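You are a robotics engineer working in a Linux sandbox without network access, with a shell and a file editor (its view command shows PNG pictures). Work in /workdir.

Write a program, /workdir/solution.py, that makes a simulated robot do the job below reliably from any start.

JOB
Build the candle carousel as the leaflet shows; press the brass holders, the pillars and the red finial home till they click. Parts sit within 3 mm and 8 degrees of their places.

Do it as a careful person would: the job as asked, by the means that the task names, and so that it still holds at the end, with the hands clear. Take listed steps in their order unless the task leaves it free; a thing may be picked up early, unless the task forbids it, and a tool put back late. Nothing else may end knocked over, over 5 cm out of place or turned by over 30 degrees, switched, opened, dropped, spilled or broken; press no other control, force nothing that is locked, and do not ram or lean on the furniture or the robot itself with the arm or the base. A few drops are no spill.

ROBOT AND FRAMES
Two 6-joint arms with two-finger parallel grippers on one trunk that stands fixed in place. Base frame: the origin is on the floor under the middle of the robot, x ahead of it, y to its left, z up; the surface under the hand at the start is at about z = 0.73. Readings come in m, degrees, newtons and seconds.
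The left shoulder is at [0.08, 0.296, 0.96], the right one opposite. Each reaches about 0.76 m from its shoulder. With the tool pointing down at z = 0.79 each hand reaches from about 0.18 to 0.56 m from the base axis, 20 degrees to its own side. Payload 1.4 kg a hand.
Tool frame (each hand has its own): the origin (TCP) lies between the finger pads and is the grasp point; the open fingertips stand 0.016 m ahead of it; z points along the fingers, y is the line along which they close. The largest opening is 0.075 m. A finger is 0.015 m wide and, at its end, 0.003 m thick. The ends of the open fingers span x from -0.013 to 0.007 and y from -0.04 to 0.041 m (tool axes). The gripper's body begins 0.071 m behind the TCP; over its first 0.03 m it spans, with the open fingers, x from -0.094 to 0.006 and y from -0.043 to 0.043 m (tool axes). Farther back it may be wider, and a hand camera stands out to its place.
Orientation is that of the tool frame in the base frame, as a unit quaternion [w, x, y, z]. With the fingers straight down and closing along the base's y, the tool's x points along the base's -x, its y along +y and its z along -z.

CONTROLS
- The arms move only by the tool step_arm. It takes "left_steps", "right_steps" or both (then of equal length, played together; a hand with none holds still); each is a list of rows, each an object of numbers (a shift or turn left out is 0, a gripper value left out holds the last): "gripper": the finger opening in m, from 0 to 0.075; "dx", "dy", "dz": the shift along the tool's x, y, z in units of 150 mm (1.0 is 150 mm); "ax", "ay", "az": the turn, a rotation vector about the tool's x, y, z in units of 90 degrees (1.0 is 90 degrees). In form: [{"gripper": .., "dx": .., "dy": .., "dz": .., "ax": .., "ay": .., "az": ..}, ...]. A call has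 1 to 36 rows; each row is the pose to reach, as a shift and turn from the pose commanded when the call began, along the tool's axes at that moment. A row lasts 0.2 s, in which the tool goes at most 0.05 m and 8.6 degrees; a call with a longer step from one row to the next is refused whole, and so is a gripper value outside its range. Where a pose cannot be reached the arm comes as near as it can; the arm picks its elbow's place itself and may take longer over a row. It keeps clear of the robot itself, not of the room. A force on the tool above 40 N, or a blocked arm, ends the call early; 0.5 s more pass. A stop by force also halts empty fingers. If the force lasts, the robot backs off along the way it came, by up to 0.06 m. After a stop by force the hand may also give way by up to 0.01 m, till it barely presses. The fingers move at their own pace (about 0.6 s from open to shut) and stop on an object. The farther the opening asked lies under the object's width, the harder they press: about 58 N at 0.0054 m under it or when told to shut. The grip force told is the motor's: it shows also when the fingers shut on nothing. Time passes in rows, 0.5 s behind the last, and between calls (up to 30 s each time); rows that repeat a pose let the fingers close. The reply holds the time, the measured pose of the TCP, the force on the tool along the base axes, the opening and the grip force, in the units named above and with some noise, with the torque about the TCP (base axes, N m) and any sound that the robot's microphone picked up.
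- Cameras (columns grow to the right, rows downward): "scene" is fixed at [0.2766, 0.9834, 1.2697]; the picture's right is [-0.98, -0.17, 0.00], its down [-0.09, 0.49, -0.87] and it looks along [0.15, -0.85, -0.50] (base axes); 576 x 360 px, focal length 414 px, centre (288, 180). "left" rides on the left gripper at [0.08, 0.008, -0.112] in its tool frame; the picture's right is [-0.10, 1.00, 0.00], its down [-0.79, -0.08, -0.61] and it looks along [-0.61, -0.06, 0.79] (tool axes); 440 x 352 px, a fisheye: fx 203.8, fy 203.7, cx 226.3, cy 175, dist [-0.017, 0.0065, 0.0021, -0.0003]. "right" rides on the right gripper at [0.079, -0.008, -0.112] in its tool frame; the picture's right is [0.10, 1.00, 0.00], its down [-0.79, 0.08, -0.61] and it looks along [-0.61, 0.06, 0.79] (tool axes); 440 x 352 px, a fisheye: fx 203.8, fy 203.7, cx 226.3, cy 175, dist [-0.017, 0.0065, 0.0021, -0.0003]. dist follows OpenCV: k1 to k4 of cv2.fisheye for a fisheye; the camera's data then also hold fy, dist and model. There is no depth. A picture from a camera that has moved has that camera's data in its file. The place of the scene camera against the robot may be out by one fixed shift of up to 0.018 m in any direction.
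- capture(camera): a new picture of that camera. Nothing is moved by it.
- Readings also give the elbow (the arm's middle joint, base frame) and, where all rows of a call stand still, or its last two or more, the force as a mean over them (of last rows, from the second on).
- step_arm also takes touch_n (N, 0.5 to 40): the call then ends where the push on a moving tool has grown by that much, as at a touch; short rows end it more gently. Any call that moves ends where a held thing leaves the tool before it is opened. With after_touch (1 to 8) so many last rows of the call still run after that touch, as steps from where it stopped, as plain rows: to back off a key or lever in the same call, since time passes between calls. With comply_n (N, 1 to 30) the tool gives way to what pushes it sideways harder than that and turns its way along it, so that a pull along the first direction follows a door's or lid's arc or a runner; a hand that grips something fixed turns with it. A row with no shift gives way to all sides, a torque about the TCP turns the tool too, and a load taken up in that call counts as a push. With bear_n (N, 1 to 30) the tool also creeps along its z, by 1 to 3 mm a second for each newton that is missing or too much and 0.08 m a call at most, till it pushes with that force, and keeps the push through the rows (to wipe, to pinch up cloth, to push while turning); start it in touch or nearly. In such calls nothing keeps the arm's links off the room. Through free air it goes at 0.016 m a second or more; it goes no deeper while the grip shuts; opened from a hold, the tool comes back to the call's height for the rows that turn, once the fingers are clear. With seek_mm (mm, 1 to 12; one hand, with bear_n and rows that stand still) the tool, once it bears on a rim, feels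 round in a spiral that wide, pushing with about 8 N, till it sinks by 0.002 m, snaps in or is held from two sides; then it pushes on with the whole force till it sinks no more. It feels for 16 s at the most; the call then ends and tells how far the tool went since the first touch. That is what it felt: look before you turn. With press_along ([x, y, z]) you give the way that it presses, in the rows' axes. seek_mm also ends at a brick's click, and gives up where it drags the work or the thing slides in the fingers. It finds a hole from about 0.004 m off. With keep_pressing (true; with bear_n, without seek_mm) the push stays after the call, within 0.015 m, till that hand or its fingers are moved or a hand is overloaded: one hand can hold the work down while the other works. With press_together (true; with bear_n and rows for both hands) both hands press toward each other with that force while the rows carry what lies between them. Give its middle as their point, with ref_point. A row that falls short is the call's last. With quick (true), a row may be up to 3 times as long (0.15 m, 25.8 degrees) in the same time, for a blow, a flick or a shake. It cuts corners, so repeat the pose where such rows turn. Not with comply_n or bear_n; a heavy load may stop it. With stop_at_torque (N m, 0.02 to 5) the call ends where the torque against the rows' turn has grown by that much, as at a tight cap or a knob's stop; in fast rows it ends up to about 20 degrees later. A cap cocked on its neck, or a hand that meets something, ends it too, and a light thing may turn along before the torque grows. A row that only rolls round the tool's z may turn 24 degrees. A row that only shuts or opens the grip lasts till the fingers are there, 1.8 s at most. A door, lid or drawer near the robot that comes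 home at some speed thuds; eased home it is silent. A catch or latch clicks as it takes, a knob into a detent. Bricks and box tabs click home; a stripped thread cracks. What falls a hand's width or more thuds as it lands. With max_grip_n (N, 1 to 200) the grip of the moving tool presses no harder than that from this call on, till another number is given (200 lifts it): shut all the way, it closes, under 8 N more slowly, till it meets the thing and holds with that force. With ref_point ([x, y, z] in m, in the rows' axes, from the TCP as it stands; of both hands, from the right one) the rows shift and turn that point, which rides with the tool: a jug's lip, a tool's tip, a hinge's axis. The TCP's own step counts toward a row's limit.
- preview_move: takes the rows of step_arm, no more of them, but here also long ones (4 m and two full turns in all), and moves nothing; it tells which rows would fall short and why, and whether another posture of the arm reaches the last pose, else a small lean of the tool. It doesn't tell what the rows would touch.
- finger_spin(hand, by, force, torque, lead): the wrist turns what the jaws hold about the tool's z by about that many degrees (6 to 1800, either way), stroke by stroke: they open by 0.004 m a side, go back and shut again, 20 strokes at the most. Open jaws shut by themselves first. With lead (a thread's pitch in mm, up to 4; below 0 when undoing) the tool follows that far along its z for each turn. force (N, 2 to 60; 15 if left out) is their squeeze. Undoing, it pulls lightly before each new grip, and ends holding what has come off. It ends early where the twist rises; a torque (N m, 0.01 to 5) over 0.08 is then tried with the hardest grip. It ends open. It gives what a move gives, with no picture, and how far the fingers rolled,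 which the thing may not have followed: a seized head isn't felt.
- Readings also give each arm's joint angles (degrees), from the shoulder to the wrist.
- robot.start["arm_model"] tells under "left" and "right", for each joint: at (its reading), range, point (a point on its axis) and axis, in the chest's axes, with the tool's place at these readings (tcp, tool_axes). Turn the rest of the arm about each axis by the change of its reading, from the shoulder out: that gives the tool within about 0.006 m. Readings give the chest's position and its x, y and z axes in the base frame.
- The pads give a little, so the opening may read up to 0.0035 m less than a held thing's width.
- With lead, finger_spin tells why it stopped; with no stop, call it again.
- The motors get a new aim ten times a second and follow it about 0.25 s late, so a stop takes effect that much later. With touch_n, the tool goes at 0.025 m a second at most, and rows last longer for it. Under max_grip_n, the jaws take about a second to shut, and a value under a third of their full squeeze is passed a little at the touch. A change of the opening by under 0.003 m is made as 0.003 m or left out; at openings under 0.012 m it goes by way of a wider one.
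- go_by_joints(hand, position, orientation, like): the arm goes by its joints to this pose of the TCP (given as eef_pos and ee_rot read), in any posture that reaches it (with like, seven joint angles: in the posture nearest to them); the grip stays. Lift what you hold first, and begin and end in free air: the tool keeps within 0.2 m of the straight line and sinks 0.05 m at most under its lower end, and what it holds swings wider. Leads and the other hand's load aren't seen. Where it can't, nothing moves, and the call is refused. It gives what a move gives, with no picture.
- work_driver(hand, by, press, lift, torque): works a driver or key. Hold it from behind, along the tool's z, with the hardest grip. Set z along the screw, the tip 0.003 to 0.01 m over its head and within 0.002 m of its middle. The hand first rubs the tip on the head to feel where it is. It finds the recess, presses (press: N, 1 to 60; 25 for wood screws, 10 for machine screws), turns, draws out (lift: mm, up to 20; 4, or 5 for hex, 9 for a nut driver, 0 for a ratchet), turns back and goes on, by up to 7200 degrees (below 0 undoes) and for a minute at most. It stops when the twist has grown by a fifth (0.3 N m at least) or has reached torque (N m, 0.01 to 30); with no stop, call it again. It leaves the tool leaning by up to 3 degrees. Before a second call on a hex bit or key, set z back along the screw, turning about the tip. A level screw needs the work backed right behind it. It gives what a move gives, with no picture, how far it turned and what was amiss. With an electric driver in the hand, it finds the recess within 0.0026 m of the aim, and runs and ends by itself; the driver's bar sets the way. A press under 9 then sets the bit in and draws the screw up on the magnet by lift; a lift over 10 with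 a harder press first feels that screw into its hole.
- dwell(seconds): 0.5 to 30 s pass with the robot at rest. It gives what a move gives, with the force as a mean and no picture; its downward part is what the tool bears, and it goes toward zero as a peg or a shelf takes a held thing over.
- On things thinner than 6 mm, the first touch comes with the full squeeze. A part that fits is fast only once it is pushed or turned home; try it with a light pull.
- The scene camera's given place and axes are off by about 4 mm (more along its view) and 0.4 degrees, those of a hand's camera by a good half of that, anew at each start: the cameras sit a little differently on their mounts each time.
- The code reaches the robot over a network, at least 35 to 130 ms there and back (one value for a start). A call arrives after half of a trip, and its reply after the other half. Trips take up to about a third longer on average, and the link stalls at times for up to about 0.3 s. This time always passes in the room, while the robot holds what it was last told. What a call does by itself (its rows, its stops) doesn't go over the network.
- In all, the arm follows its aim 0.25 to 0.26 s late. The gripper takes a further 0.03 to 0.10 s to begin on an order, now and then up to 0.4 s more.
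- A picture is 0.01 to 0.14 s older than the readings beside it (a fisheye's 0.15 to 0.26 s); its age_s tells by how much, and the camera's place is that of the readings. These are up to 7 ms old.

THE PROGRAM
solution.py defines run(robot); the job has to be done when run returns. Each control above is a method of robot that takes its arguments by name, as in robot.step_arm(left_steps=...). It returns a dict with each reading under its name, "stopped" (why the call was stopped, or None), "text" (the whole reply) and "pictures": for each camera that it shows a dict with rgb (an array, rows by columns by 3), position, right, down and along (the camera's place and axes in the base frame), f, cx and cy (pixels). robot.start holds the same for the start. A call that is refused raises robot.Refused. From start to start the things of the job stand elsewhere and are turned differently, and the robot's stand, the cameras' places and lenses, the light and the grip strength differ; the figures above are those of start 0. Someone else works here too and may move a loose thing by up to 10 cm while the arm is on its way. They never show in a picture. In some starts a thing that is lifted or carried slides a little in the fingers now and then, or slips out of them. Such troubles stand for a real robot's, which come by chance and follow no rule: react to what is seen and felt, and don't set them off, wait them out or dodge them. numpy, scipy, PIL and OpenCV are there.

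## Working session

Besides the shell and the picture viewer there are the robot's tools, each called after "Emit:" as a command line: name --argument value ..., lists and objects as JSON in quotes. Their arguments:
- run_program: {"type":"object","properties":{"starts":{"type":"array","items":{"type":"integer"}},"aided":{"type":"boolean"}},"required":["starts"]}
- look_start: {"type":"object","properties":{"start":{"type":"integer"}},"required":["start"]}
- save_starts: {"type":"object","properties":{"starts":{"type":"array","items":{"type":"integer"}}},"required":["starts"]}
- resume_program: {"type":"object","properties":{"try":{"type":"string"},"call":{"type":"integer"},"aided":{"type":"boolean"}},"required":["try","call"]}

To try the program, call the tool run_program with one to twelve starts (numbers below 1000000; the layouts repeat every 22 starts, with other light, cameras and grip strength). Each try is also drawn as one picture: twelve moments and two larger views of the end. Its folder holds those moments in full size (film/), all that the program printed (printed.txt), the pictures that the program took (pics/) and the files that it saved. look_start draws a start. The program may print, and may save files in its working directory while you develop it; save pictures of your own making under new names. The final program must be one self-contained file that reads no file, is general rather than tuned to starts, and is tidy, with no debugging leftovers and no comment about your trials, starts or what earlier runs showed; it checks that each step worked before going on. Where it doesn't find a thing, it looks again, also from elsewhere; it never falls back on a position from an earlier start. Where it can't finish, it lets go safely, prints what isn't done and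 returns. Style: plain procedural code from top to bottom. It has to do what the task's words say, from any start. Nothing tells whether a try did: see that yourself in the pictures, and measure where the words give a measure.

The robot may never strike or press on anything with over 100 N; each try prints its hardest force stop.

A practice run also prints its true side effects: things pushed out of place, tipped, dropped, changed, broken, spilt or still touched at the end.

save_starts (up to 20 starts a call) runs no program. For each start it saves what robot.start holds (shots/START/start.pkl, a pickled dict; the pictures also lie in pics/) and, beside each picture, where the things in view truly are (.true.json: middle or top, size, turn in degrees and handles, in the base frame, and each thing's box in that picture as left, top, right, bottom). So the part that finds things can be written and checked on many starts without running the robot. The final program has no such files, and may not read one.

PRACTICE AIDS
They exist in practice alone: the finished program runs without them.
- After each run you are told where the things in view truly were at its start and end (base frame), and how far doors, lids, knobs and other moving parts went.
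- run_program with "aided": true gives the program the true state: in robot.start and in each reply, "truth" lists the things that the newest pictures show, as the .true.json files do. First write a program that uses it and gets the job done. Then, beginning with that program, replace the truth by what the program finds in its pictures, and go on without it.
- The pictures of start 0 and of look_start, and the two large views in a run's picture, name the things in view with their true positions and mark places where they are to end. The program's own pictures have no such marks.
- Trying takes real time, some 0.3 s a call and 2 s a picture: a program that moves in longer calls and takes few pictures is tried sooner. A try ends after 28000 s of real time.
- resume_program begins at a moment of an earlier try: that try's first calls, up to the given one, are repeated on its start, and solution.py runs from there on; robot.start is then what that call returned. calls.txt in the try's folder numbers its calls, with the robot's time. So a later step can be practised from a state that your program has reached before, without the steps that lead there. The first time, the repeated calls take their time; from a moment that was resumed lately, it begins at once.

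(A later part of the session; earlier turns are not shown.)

```bash
cd /workdir && cat src/85_handle.py
```

```text
# ---------------------------------------------------------------- taking a part and laying it down

def opening_for(name):
    return GRIPS[WORLD[name]['kind']][1] / 1000


def holding(hand, name):
    width = GRIPS[WORLD[name]['kind']][0] / 1000
    return max(width - .005, .002) < ARM[hand]['opening'] < width + .011


def raised(T, height):
    return pose(UP * height) @ T


def in_grip(hand, name, shift, rotation):
    """The covariance of a held part's pose: it slides along the pads, and turns most easily about the line between them."""
    T, arm = where(hand), np.eye(6)
    arm[:3, 3:] = np.cross(np.eye(3), where(name)[:3, 3] - apply(T, PAD)).T
    A = arm @ block_diag(T[:3, :3], T[:3, :3])
    return A @ spread((shift, .7, shift), (rotation, 2 * rotation, rotation)) @ A.T


def standoff(hand, name, T):
    """The pose from which the open hand goes straight to the tool pose T."""
    options = np.array([backed(T, distance) for distance in (.045, .055, .07, .085, .1)])
    Q = inverse(hand, options)
    gap = room(hand, Q, hand_balls(opening_for(name)), obstacles(hand, other_arm=False))
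    return options[np.argmax(np.minimum(gap, .012) - (leeway(Q) < 1) - 1e-4 * np.arange(len(Q)))]


def let_go(robot, hand, name, parent):
    """Opens the fingers and draws them back; the part now rides on its new parent."""
    grip(robot, hand, opening_for(name))
    add(name, where(name), parent)
    glide(robot, hand, standoff(hand, name, where(hand)), .014)


def lose(robot, name):
    """Forgets where a part was, and looks for it."""
    near = middle(name)
    say('LOST', name, rel(name))  #D
    del WORLD[name]
    for hand in SIDE:
        if where(hand)[2, 3] < MAT + .12 and room(hand, ARM[hand]['true'][None], own_balls(hand), obstacles(hand))[0] < .02:
            glide(robot, hand, backed(where(hand), .04), .014)
    return survey(robot, near=near)


def widest(hand, name, T):
    """The widest opening with which the hand can safely come to the tool pose T."""
    Q, scene = inverse(hand, np.array([backed(T, distance) for distance in (0, .02, .045)])), obstacles(hand, [name], False)
    openings = opening_for(name) + np.array([.024, .016, .008, 0])
    gap = np.array([room(hand, Q, hand_balls(opening), scene).min() for opening in openings])
    return openings[np.argmax(gap >= min(gap[-1] - .0005, .01))]


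def square_up(name, T):
    """Turns the frame of a round part about its axis until the tool pose T closes along its y."""
    if WORLD[name]['kind'] not in ('crossbar', 'turntable', 'fan'):
        x, y, _ = T[:3, 1] @ where(name)[:3, :3]
        put(name, where(name) @ spin(2, np.arctan2(y, x) - np.pi / 2))


def approach(robot, name, seats, detour):
    """Brings an open hand before a part and has a close look; returns the hand and its pose for the grip, or None."""
    thing, side_looks = WORLD[name], 0
    for _ in range(6):
        cost, hand, T = plan(name, seats, detour)
        say('  plan', name, rel(name), 'cost %.1f' % cost, hand, '' if hand is None else lean_of(inv(where(name)) @ T))  #D
        if hand is None:
            break
        square_up(name, T)
        hold, before = inv(where(name)) @ T, where(name)
        make_room(robot, hand)
        if not go(robot, hand, standoff(hand, name, T), widest(hand, name, T)):
            thing['tried'].append(T)
            continue
        view = look(robot, hand, bare=True)
        found = still_there(name, view) or hidden(name, view) or thing['seat']
        if found and thing['lead'] < .15 and not side_looks:
            side_looks, found, hand = 1, look_closer(robot, name), None
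        if not found:
            lose(robot, name)
            break
        if thing['kind'] in ('turntable', 'crossbar'):
            options = where(name) @ likes(thing['kind']) @ hold
        else:
            options = [pose(where(name)[:3, 3], aligned(before[:3, 2], where(name)[:3, 2]) @ before[:3, :3]) @ hold]
        kept = min(options, key=lambda option: norm(change(T, option)))
        if hand and norm(change(T, kept) * [1, 1, 1, .08, .08, .08]) < .018:
            if strain(hand, name, kept, .04) + min(choose(hand, name, hold[None], seats, detour)[0][0], TUMBLE) < cost + 1:
                return hand, kept
    return None, None


def regard(hand, name, views):
    """Measures a held part anew, from several guesses at how it has turned between the pads."""
    pad = where(hand) @ pose(PAD)
    turns = range(-180, 180, 20) if WORLD[name]['kind'] in ('holder', 'fir', 'finial') else range(-30, 31, 15)
    before = where(name)
    examine(name, views, pad @ spin(1, np.radians(turns)) @ inv(pad) @ before, in_grip(hand, name, 4, 4))
    if WORLD[name]['lead'] < .04 and angle(before[:3, 2], where(name)[:3, 2]) > 25:
        put(name, before)


def take(robot, name, seats, detour):
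    """Grips a part, and lifts it unless it is already in its seat; returns the hand that has it, or None."""
    thing = WORLD[name]
    hand, T = approach(robot, name, seats, detour)
    if hand is None:
        return None
    thing['tried'].append(T)
    hold = inv(where(name)) @ T
    if norm(change(where(hand), standoff(hand, name, T)) * [1, 1, 1, .08, .08, .08]) > .006:
        glide(robot, hand, standoff(hand, name, T), .014)
    glide(robot, hand, backed(T, .002))
    view = look(robot, hand)
    start = where(name)  #D
    share = fit({name: spread((1.5, 1.5, .7), 1.5)}, [view] + thing['views'][:1])
    total, area = cover(name, [view], [evidence(view, (name,))])
    say('  at', name, 'share %.2f cover %.2f' % (share, total / (area + 30)), mm(change(start, where(name))).round(1), 'miss', (apply(inv(T), apply(where(hand), PAD)) - PAD) * 1000)  #D
    if area > 60 and total < 0 and share < .3:
        lose(robot, name)
        return None
    settle(robot, hand, PAD, apply(where(name) @ hold, PAD), np.full(3, .0016), 3)
    opening = min(ARM[hand]['opening'], WIDE)
    grip(robot, hand, 0)
    if not holding(hand, name):
        say('  MISSED', name, ARM[hand]['opening'])  #D
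        grip(robot, hand, opening)
        lose(robot, name)
        return None
    G = inv(where(hand)) @ where(name)
    G[1, 3] -= apply(G, apply(hold, PAD))[1]
    add(name, where(hand) @ G, hand)
    thing['views'] = []
    if not thing['seat']:
        thing['tried'] = []
        glide(robot, hand, raised(where(hand), .04))
    view = look(robot, hand, touched=bool(thing['seat']))
    share = fit({name: in_grip(hand, name, 2.5, 4)}, [view], wide=True) if holding(hand, name) else 1
    if share < .5:
        regard(hand, name, [view])
    say('  held', name, 'opening %.1f share %.2f' % (ARM[hand]['opening'] * 1000, share), 'moved', mm(change(G, thing['T'])).round(1), lean_of(inv(thing['T'])))  #D
    rekeep(1)  #D
    return hand


def lay_down(robot, hand, name, goal):
    """Puts the part down at a rest on the mat."""
    if not go(robot, hand, raised(goal @ inv(WORLD[name]['T']), .025)):
        return False
    view = look(robot, hand)
    if not holding(hand, name):
        return False
    fit({name: in_grip(hand, name, 1.5, 2.5)}, [view], wide=True)
    glide(robot, hand, raised(goal @ inv(WORLD[name]['T']), .002), .005)
    low = goal[2, 3] + resting(WORLD[name]['kind'], where(name)[:3, :3]) - resting(WORLD[name]['kind'], goal[:3, :3])
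    settle(robot, hand, WORLD[name]['T'][:3, 3], np.r_[where(name)[:2, 3], low + .0005], np.array([.01, .01, .001]), 2)
    let_go(robot, hand, name, None)
    say('  laid', name, rel(name))  #D
    if not still_there(name, look(robot, hand)):
        lose(robot, name)
    return True


# ---------------------------------------------------------------- seating a part

SNAPS = ('holder', 'pillar', 'finial')
FLEX = np.array([900, 600, 900, 300, 300, 300])


def seat_pose(seat):
    parent, place = seat
    return where(parent) @ pose(np.array(place) / 1000)


def offset(name, seat):
    return apply(inv(seat_pose(seat)), where(name)[:3, 3])


def follow_turntable(views, turning=True):
    """The seated turntable turns at a breath, and leans in its bearing until the crossbar holds it."""
    lean = .3 if WORLD.get('crossbar', {}).get('seated') else 2.5
    fit({'turntable': spread((.3, .3, .1), (lean, lean, .1))}, views, wide=True)
    if turning:
        face_holes('turntable', views, 120)
        fit({'turntable': spread((.3, .3, .1), (lean / 3, lean / 3, 5))}, views)


def follow_base(views):
    """Searches more widely for a base that is not where it was."""
    before, share = where('base'), fit({'base': spread((.5, .5, .01), (.01, .01, .3))}, views)
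    if share < .3:
        found = [fit({'base': spread((reach, reach, .01), (.01, .01, 5))}, views, wide=True) for reach in (25, 15, 5)][-1]
        say('   BASE share %.2f -> %.2f' % (share, found), mm(change(before, where('base'))).round(1))  #D
        if found < share + .2:
            put('base', before)


def measure(robot, hand, name, seat, touched=False):
    """Measures the held part and its seat with both cameras."""
    views = [look(robot, h, touched=touched) for h in (hand, OTHER[hand])]
    if touched:
        follow_base(views)
    free = {name: in_grip(hand, name, 1.5, 2.5), 'base': spread((1, 1, .01), (.01, .01, 1.5))}
    if seat[0] == 'turntable' or WORLD[name]['kind'] == 'crossbar':
        follow_turntable(views, WORLD[name]['kind'] == 'fir')
        free['turntable'] = spread((.3, .3, .1), (.5, .5, 3))
    free.update({view['hand']: view['cov'] + spread(1.5, .3) for view in views})
    share = fit(free, views, wide=touched)
    if share < .35:
        regard(hand, name, views)
        share = fit(free, views)
    rekeep(2)  #D
    say('   measure %.2f' % share, 'off', (offset(name, seat) * 1000).round(1), 'tilt', D((inv(seat_pose(seat)) @ where(name))[:2, 2]).round(1), 'F', ARM[hand]['force'].round(0), 'TT', D(where('turntable')[:2, 2]).round(1) if 'turntable' in free else '')  #D


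def squared(name, seat, height):
    """The held part's pose when it is set square above its seat."""
    T, R = seat_pose(seat), where(name)[:3, :3]
    if WORLD[name]['kind'] == 'crossbar':
        R = where('base')[:3, :3] @ spin(2, np.pi * (R[:, 1] @ where('base')[:3, 1] < 0))[:3, :3]
    else:
        R = aligned(R[:, 2], T[:3, 2]) @ R
    return pose(apply(T, UP * height), R)


def aim(robot, hand, name, seat, entry, aside):
    """Sets the part just above where it enters, such that a turn of the shoulder alone lands it there; returns that height."""
    tip = WORLD[name]['T'][:3, 3]
    arc = jacobian(hand, ARM[hand]['true'], where(name)[:3, 3])[:3, 1]
    for _ in range(2):
        height = np.clip(offset(name, seat)[2] - entry, .001, .005)
        settle(robot, hand, tip, apply(seat_pose(seat), UP * entry) + aside + arc * height / arc[2], np.array([.0004, .0004, .002]), 3)
    height = offset(name, seat)[2] - entry
    say('   aimed', ((where(name)[:3, 3] - arc * height / arc[2] - apply(seat_pose(seat), UP * entry)) * 1000)[:2].round(1), 'from %.1f' % (height * 1000))  #D
    return height


def loading(hand, q, point):
    """By how much the motors' aims must lead for each newton with which a point of the tool is to press straight down."""
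    return -jacobian(hand, q, point)[2] * (1 / STIFFNESS + 1 / FLEX)


def push(robot, hand, name, drop, depth, forces, count, vigour=.2):
    """Lands the part from the height `drop`, then pushes it down by `depth` with a growing force while the wrist wobbles."""
    arm, shoulder_only = ARM[hand], np.eye(6)[1]
    J, load = jacobian(hand, arm['true'], where(name)[:3, 3])[:3], loading(hand, arm['true'], where(name)[:3, 3])
    start, land = arm['q'] + arm['sag'] + shoulder_only * arm['lag'], -shoulder_only * max(drop, 0) / J[2, 1]
    Q = [start + land * f for f in np.linspace(0, 1, 5)] if drop > 0 else []
    if depth > .008:
        sink = inverse(hand, raised(where(hand), -depth)) - arm['true']
        start = start + (1 - shoulder_only) * arm['lag'] * np.clip(sink / np.radians(1), -1, 1)
    else:
        ease_of = np.diag([.01, 1, .05, 1, 1, .05])
        sink = ease_of @ J.T @ np.linalg.solve(J @ ease_of @ J.T + 1e-4 * np.eye(3), -UP * depth)
    for i, (f, force) in enumerate(zip(np.linspace(0, 1, count), np.linspace(*forces, count))):
        swing = (1.6 * arm['lag'] + vigour * min(force, 10) * norm(J.T) / STIFFNESS) * (i < count - 1)
        wobble = swing * [0, 0, 0, np.cos(i * np.pi / 2), np.sin(i * np.pi / 2), 0]
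        Q.append(start + land + sink * f + force * load + wobble)
    done = command(robot, hand, np.array(Q))
    say('   pushed %.0f N' % forces[1], 'reads', (offset_now(name) * 1000).round(1), 'F', arm['force'].round(0))  #D
    relax(robot, hand)
    return done


def relax(robot, hand):
    """Takes the load off the arm where it is."""
    arm = ARM[hand]
    command(robot, hand, np.linspace(arm['aim'], arm['q'] + arm['sag'] - .5 * np.eye(6)[1] * arm['lag'], 4)[1:])


def rims(kind, seat):
    """The rims that a part meets on its way down: for each, the seat to aim at, and its height above that."""
    entry, spindle = GRIPS[kind][3] / 1000, ('turntable', (0, 0, 135 - SPINDLE))
    return [(spindle, entry), (spindle, .019), (seat, .014)] if kind == 'crossbar' else [(seat, entry)]


def rims_passed(name, seat):
    inside = norm(offset(name, rims(WORLD[name]['kind'], seat)[0][0])[:2]) < .011
    return sum(inside and offset(name, place)[2] < entry - .0022 for place, entry in rims(WORLD[name]['kind'], seat))


def enter(robot, hand, name, seat):
    """Works the part past each rim on its way; tells whether it did. It is never lifted back over a rim."""
    kind, landed = WORLD[name]['kind'], None
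    stages = rims(kind, seat)
    for attempt in range(6 + 4 * len(stages)):
        stage = rims_passed(name, seat)
        if stage == len(stages) or not holding(hand, name):
            break
        place, entry = stages[stage]
        vigour = min(.2 + .15 * attempt, .7) if kind in ('holder', 'pillar') else .2
        if landed == stage and offset(name, place)[2] < entry - .0003 and entry < .05:
            landed = None
            push(robot, hand, name, 0, .003, (3, 8), 12, (vigour + .2) / 2)
        else:
            glide(robot, hand, squared(name, place, entry + (.001 if stage == 2 else .005)) @ inv(WORLD[name]['T']))
            measure(robot, hand, name, seat)
            if rims_passed(name, seat) > stage:
                continue
            landed, aside = stage, RNG.standard_normal(3) * [.0007, .0007, 0] * (attempt > 1 + stage)
            push(robot, hand, name, aim(robot, hand, name, place, entry, aside), .003, (0, 1.5) if entry > .05 else (1, 4), 16, vigour)
        measure(robot, hand, name, seat, True)
    return holding(hand, name) and rims_passed(name, seat) == len(stages)


def lower(robot, hand, name, seat):
    """Lets an entered part down to its seat, as far as it goes with little force."""
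    for attempt in range(3):
        height = offset(name, seat)[2]
        if height < .0015 + .0005 * attempt or not holding(hand, name):
            return
        push(robot, hand, name, 0, height, (1, 3 + 2 * attempt), int(8 + 500 * height))
        measure(robot, hand, name, seat, True)


def clicked():
    return any('snap' in sound or 'click' in sound for sound in SOUNDS)


def press(robot, hand, name):
    """Presses harder and harder until the part clicks."""
    WORLD[name]['presses'] += 1
    for forces in ((2, 9), (6, 15), (10, 21), (14, 27), (18, 32))[:3 + WORLD[name]['presses']]:
        if clicked() or not holding(hand, name) or not push(robot, hand, name, 0, .003, forces, 9):
            return


def surroundings(name, seat):
    """Points around the place where a part meets its seat."""
    entry = GRIPS[WORLD[name]['kind']][3] / 1000
    return apply(seat_pose(seat), np.array([(x, y, entry + z) for x, y in ((.01, 0), (-.01, 0), (0, .01), (0, -.01)) for z in (.002, .012, .03)]))


def inspect(robot, hand, name, seat):
    """Measures a part that was let go in its seat; returns the share of its edges that were found."""
    kind, last, results = WORLD[name]['kind'], np.clip(offset(name, seat)[2], 0, .06), []
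    views = [look(robot, h, touched=True) for h in (hand, OTHER[hand])]
    for height in [0] + [last] * int(last > .003):
        put(name, squared(name, seat, height))
        if seat[0] == 'turntable' or kind == 'turntable':
            follow_turntable(views, kind in ('fir', 'turntable'))
        results.append((fit({name: spread((1, 1, 3), 2)}, views, wide=True), where(name)))
    share, T = max(results, key=lambda result: result[0])
    put(name, T)
    rekeep(2)  #D
    say('  SEATED?', name, 'click', clicked(), 'share %.2f' % share, 'off', (offset(name, seat) * 1000).round(1), 'tilt', D((inv(seat_pose(seat)) @ where(name))[:2, 2]).round(1))  #D
    audit(views)  #D
    return share


def check(robot, hand, name, seat):
    """Finds out whether a part that was let go is home, only part of the way in, or gone."""
    thing, snaps = WORLD[name], WORLD[name]['kind'] in SNAPS
    share = inspect(robot, hand, name, seat)
    if not (snaps and clicked()) and (share < .4 or offset(name, seat)[2] > .0022 or snaps):
        X = surroundings(name, seat)
        watch(robot, OTHER[hand], X, X.mean(0) - (where(hand) @ ARM[hand]['mount'])[:3, 3])
        share = inspect(robot, hand, name, seat)
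    home = offset(name, seat)[2] < (.001 if snaps else .0025) and (not snaps or thing['presses'] > 1)
    if snaps and clicked() or share > .28 and norm(offset(name, seat)[:2]) < .008:
        thing.update(seat=seat, seated=home or snaps and clicked(), lead=1)
        if snaps and thing['seated']:
            put(name, squared(name, seat, 0))
    else:
        lose(robot, name)


def insert(robot, hand, name, seat, goal):
    """Puts the held part into its seat, lets go and checks it. A part that does not get in stays in the hand."""
    thing, other, kind = WORLD[name], OTHER[hand], WORLD[name]['kind']
    entry, T, X = GRIPS[kind][3] / 1000, goal @ inv(thing['T']), surroundings(name, seat)
    NOW['seat'] = seat  #D
    if not thing['seat'] and not go(robot, hand, raised(T, entry + .014)):
        return
    q = inverse(hand, T)
    ahead = [q, q + 7 * loading(hand, q, goal[:3, 3]), inverse(hand, backed(T, .05))]
    watch(robot, other, X, X.mean(0) - (where(hand) @ ARM[hand]['mount'])[:3, 3], ahead)
    if not holding(hand, name):
        return
    SOUNDS.clear()
    measure(robot, hand, name, seat, True)
    now = squared(name, seat, 0) @ inv(thing['T'])
    if not rims_passed(name, seat) and norm(change(T, now) * [1, 1, 1, .08, .08, .08]) > .012 and strain(hand, name, now, entry) > 6:
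        say('  hold changed', lean_of(inv(thing['T'])))  #D
        return
    if not enter(robot, hand, name, seat):
        if holding(hand, name) and not rims_passed(name, seat):
            thing['seat'] = None
            glide(robot, hand, raised(where(hand), max(entry + .014 - offset(name, seat)[2], .005)))
            return
    elif kind in SNAPS:
        park(robot, other)
        press(robot, hand, name)
    else:
        lower(robot, hand, name, seat)
    let_go(robot, hand, name, seat[0])
    check(robot, hand, name, seat)
```

```bash
cd /workdir && cat src/87_turn.py src/90_run.py exp/full.py exp/debug.py build.py
```

```text
# ---------------------------------------------------------------- turning the turntable

def azimuth(point):
    """Degrees about the spindle, from the side that faces the robot."""
    x, y = where('turntable')[:2, 3] - point[:2]
    return np.degrees(np.arctan2(y, x))


def strokes(wanted):
    """Ways to turn the turntable by its spindle, best first: the hand, its poses and the turn they give."""
    foot, yaws, found = where('turntable')[:3, 3], np.arange(-70, 71, 5) * np.sign(wanted), []
    for hand in SIDE:
        for lean in (25, 35, 45, 55):
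            T = pointing(foot + UP * .133, yaws, lean) @ pose(-PAD + UP * .002)
            cost = strain(hand, 'turntable', T, .005)
            for count in range(2, min(int(round(abs(wanted) / 5)), 24) + 1):
                for first in range(len(yaws) - count):
                    worst = cost[first:first + count + 1].max()
                    if worst < 3:
                        found.append((worst - count / 8, hand, T[first:first + count + 1], 5 * count * np.sign(wanted)))
    return [way[1:] for way in sorted(found, key=lambda way: way[0])]


def turn_spindle(robot, hand, T, turned):
    """One stroke: takes the spindle lightly at the first of the poses T and lets go at the last."""
    make_room(robot, hand)
    if not go(robot, hand, backed(T[0], .05), WIDE):
        return False
    follow_turntable([look(robot, hand, bare=True)])
    top = apply(where('turntable'), UP * .133) - where('turntable')[:3, 3]
    start = pose(.6 * top * [1, 1, 0]) @ T[0]
    glide(robot, hand, start, opening=.04)
    settle(robot, hand, PAD, apply(start, PAD), np.array([.0025, .0025, .004]), 2)
    grip(robot, hand, 0, 5)
    say('  spindle', hand, 'opening %.1f' % (ARM[hand]['opening'] * 1000), 'F', ARM[hand]['force'])  #D
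    if holding(hand, 'turntable'):
        foot, before = pose(where('turntable')[:3, 3]), where(hand)
        arc = foot @ spin(2, np.radians(np.linspace(0, turned, len(T)))) @ inv(foot) @ before
        drive(robot, hand, ease(inverse(hand, arc), .008))
        put('turntable', where('turntable') @ spin(2, change(before, where(hand))[5]))
        say('  turned %.0f' % D(change(before, where(hand))[5]), 'miss', mm(change(arc[-1], where(hand))).round(1), 'F', ARM[hand]['force'])  #D
    grip(robot, hand, .04)
    glide(robot, hand, backed(where(hand), .06), .014)
    grip(robot, hand, WIDE)
    follow_turntable([look(robot, hand, touched=True)])
    rekeep(1)  #D
    return True


def bring_hole(robot):
    """Turns the turntable until an empty hole faces the robot."""
    for _ in range(5):
        at = min([azimuth(seat_pose(seat)[:3, 3]) for seat in free_seats('fir')], key=abs)
        say('  hole at %.0f' % at)  #D
        if abs(at) < 20 or not any(turn_spindle(robot, *way) for way in strokes(-at)[:40:8]):
            return


# ---------------------------------------------------------------- the job

SPINDLE = 6  # mm from the mat to the seated spindle's foot


def free_seats(kind):
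    """The seats for this kind of part that are still empty, the farthest from the robot first."""
    seats = {'holder': [('base', (x, y, 11.5)) for x, y in HOLDER_HOLES],
             'pillar': [('base', (x, y, 9)) for x, y in PILLAR_HOLES],
             'turntable': [('base', (0, 0, SPINDLE))],
             'fir': [('turntable', (float(x), float(y), 27)) for x, y in FIR_HOLES],
             'candle': [('base', (x, y, 24.2)) for x, y in HOLDER_HOLES],
             'crossbar': [('base', (0, 0, 135))],
             'fan': [('turntable', (0, 0, 146))],
             'finial': [('turntable', (0, 0, 177))]}[kind]
    taken = [thing['seat'] for thing in WORLD.values() if thing['seated']]
    return sorted([seat for seat in seats if seat not in taken], key=lambda seat: seat_pose(seat)[0, 3] * (1 if kind == 'fir' else -1))


def carry(robot, hand, name, seat, goals, detour):
    """Brings the held part to its seat, or to a rest from which it can be taken better."""
    for attempt in range(4):
        if name not in WORLD or WORLD[name]['parent'] != hand:
            return
        if not holding(hand, name):
            break
        make_room(robot, hand)
        if WORLD[name]['seat']:
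            insert(robot, hand, name, seat, squared(name, seat, 0))
            continue
        square_up(name, where(hand))
        G = inv(WORLD[name]['T'])[None]
        cost, goal, final = choose(hand, name, G, goals, detour)
        if cost[0] > 6:
            cost, goal, final = choose(hand, name, G, goals, detours(name, goals))
        say('  carry', name, 'cost %.1f' % cost[0], 'to seat' if final[0] else 'to rest')  #D
        if not np.isfinite(cost[0]) or attempt == 3:
            break
        if final[0]:
            insert(robot, hand, name, seat, goal[0])
        elif not lay_down(robot, hand, name, goal[0]):
            detour = detours(name, goals)
    if name in WORLD and WORLD[name]['parent'] == hand:
        put_away(robot, hand, name)


def put_away(robot, hand, name):
    """Lays a held part down wherever that is easiest: on one of its rests, else anyhow, else right below the hand."""
    G = inv(WORLD[name]['T'])
    say('  put away', name, holding(hand, name))  #D
    for hold in (None, G):
        cost, goals = laying(hand, name, G[None], free_rests(name, hold))
        for i in np.argsort(cost[0])[:3]:
            if holding(hand, name) and np.isfinite(cost[0, i]) and lay_down(robot, hand, name, goals[0, i]):
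                return
    if holding(hand, name):
        Q = straight(hand, where(hand), raised(where(hand), TABLE - where(hand)[2, 3]), 100)
        free = np.cumprod((room(hand, Q, own_balls(hand), obstacles(hand)) > .001) & (leeway(Q) > 0)).sum()
        drive(robot, hand, ease(np.vstack([ARM[hand]['true'], Q[:free + 1]]), .008))
        let_go(robot, hand, name, None)
    lose(robot, name)


def build(robot, kind):
    """Seats all parts of a kind; tells whether that is done."""
    for _ in range(8 + 5 * len(free_seats(kind))):
        if not free_seats(kind):
            break
        checkpoint(kind)  #D
        names = [name for name in PARTS if name.split()[0] == kind and name in WORLD and not WORLD[name]['seated']]
        if not names:
            survey(robot)
            continue
        names = [name for name in names if WORLD[name]['seat']][:1] or names
        if kind == 'fir' and not WORLD[names[0]]['seat']:
            bring_hole(robot)
        seat = WORLD[names[0]]['seat'] or free_seats(kind)[0]
        goals = [seat_pose(seat) @ spin(2, np.radians(a)) for a in ((-15, 0, 15, 30) if kind == 'turntable' else (0,))]
        cost, name = min((plan(name, goals)[0], name) for name in names)
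        detour = detours(name, goals) if cost > 2.8 and not WORLD[name]['seat'] else None
        if detour is not None:
            cost, name = min((plan(name, goals, detour)[0], name) for name in names)
        say(kind.upper(), name, np.round(seat[1]), 'cost %.1f' % cost)  #D
        if np.isfinite(cost):
            hand = take(robot, name, goals, detour)
            if hand:
                carry(robot, hand, name, seat, goals, detour)
            continue
        for name in names:
            say('  no plan', name, rel(name))  #D
            WORLD[name]['boldness'] += 1
            if not look_closer(robot, name) and not WORLD[name]['seat']:
                lose(robot, name)
    return not free_seats(kind)


def run(robot):
    wake(robot)
    views = [find_kit(robot, hand) for hand in SIDE]
    if not all(views):
        print('Not done: the kit was not found.')
        return
    survey(robot, views)
    assemble(robot)


def assemble(robot):
    for kind in ('holder', 'pillar', 'turntable', 'fir', 'candle', 'crossbar', 'fan', 'finial'):
        if not build(robot, kind):
            print(f'Not done: the {kind} step and those after it.')
            break
    for hand in SIDE:
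        park(robot, hand)


_run=run
RESUME=None
def run(robot):
    import traceback
    NOW['file']=open('trace.txt','w'); t=time.time(); robot=Counted(robot)
    try:
        if RESUME: load_state(RESUME); NOW['calls']=int(RESUME.split('_')[-1][:-4]); assemble(robot)
        else: _run(robot)
    except Exception: say(traceback.format_exc()); print(traceback.format_exc()[-600:])
    dump(); print('seated',sum(t['seated'] for t in WORLD.values()),'of 17; robot time %.0f'%NOW['t'],'cpu %.0f'%time.process_time(),'wall %.0f'%(time.time()-t))
import pickle,time,os
np.set_printoptions(precision=2,suppress=True,linewidth=200)
D=np.degrees; rad=np.radians
LOG=[]; NOW=dict(t=0,tag='',file=None,quiet=False)
def mm(x): return np.r_[x[:3]*1000,D(x[3:])]
def say(*a):
    if NOW['file']: print('%4.0f/%d'%(NOW['t'],len(LOG)),*a,file=NOW['file'],flush=True)
    elif not NOW['quiet']: print(*a)
def heard(hand,r):
    NOW['t']=r['time']; x=[l for l in r['text'].split('\n') if l.strip() and not l.startswith(('left_','right_','chest','time')) and 'joints allow' not in l and 'stops so far' not in l]
    if x or r['stopped']: say('   !!',hand,r['stopped'],x,'F',ARM[hand]['force'])
def keep(view,tag=''):
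    slim={n:{k:v for k,v in t.items() if k!='views'}|{'views':[]} for n,t in WORLD.items()}
    LOG.append(dict(tag=tag,view={k:(v.astype(np.uint8) if k=='image' else v) for k,v in view.items() if k!='colours'},world=pickle.loads(pickle.dumps(slim)),arm=pickle.loads(pickle.dumps(ARM))))
    if NOW['file'] and len(LOG)>3: flush(len(LOG)-4)
    return view
def flush(i):
    if LOG[i] is not None:
        with open('log.pkl','ab') as f: pickle.dump(LOG[i],f)
        LOG[i]=None
MOVES=[]
def record(hand,before,Q,reply):
    import sys
    f=sys._getframe(2); tags=[]
    while f and len(tags)<4: tags.append(f.f_code.co_name); f=f.f_back
    MOVES.append(dict(hand=hand,tags=tags,q0=before['q'],aim0=before['aim'],lag=before['lag'],sag=before['sag'],kick=before['kick'],Q=Q,q1=ARM[hand]['q'],F=ARM[hand]['force'],stopped=reply['stopped'],t=reply['time'],load=[t['kind'] for t in WORLD.values() if t['parent']==hand]))
def rekeep(n):
    for l in LOG[-n:]:
        l['world']=pickle.loads(pickle.dumps({n:{k:v for k,v in t.items() if k!='views'}|{'views':[]} for n,t in WORLD.items()}))
        l['view']['T']=where(l['view']['hand'])@ARM[l['view']['hand']]['mount']
def dump():
    for i in range(len(LOG)): flush(i)
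    pickle.dump(MOVES,open('moves.pkl','wb'))
cv2.setNumThreads(1)
_look=look
def look(robot,hand,bare=False,touched=False):
    T0=where(hand); b0=where('base'); v=keep(_look(robot,hand,bare,touched),hand); x=mm(change(T0,where(hand))); b=mm(change(b0,where('base')))[[0,1,5]]
    if v['fit']<.4 or norm(x[:3])>4 or norm(b)>1: say('   look',hand,'fit %.2f'%v['fit'],'innov',x.round(1),'base',b.round(1))
    return v
def rel(name): 
    T=inv(where('kit'))@where(name); return '%s t%.0f h%.0f'%((T[:3,3]*1000).round(),angle(T[:3,2],UP),D(np.arctan2(T[1,2],T[0,2])))
def lean_of(G): return 'lean %.0f/%.0f at %s'%(D(np.arctan2(-G[2,0],-G[2,2])),D(np.arcsin(G[2,1])),(apply(G,PAD)*1000).round())
def offset_now(name): return offset(name,NOW['seat'])
def checkpoint(tag):
    if NOW['file']:
        w={n:dict(t,views=[{k:(x.astype(np.uint8) if k=='image' else x) for k,x in v.items() if k!='colours'} for v in t['views']]) for n,t in WORLD.items()}
        pickle.dump((w,ARM,RNG.bit_generator.state),open('state_%d.pkl'%NOW['calls'],'wb')); say('== call',NOW['calls'],tag)
def load_state(path):
    w,a,r=pickle.load(open(path,'rb')); WORLD.clear(); WORLD.update(w); ARM.update(a); RNG.bit_generator.state=r
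    for t in WORLD.values():
        for v in t['views']:
            v['image']=v['image'].astype(np.float32); g=np.log(cv2.GaussianBlur(v['image'],(0,0),.6)+10); v['colours']=np.dstack([g[...,0]-g[...,1],g[...,1]-g[...,2],g.mean(2)])
class Counted:
    def __init__(s,r): s.r=r; s.start=r.start; s.Refused=r.Refused
    def __getattr__(s,k):
        def f(**kw):
            NOW['calls']+=1; return getattr(s.r,k)(**kw)
        return f
NOW['calls']=0

def audit(views):
    out=[]
    for n,t in WORLD.items():
        if t['seated'] and t['kind'] not in ('holder','pillar'):
            total,area=cover(n,views,[evidence(v,(n,)) for v in views]); out.append('%s %.2f/%.0f'%(n.replace(' ',''),total/(area+30),area))
    if out: say('   audit',' '.join(out))
import glob,sys,re
src=''.join(open(f).read() for f in sorted(glob.glob('/workdir/src/*.py')))
dbg=open('/workdir/exp/debug.py').read()
open('/workdir/lib.py','w').write(src+dbg)
if sys.argv[1:]==['final']:
    out=''.join(l for l in src.splitlines(True) if not l.rstrip().endswith('#D')).replace(' as refusal:',':')
else: out=src+dbg+''.join(open(f).read() if f.endswith('.py') else f+'\n' if '=' in f else 'RESUME=%r\n'%glob.glob('/workdir/runs/%s*/state_%s.pkl'%tuple(f.split(':')))[0] for f in sys.argv[1:])
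open('/workdir/solution.py','w').write(out.rstrip()+'\n')
```

```bash
cd /workdir && python build.py exp/full.py && python -c "import solution" && ls runs | tail -5; df -h /workdir | tail -1; du -sh runs
```

```text
026_start32
026_start35
026_start41
027_start6
028_start6
/dev/vda        252G  5.1G   77G   7% /
3.4G	runs
```

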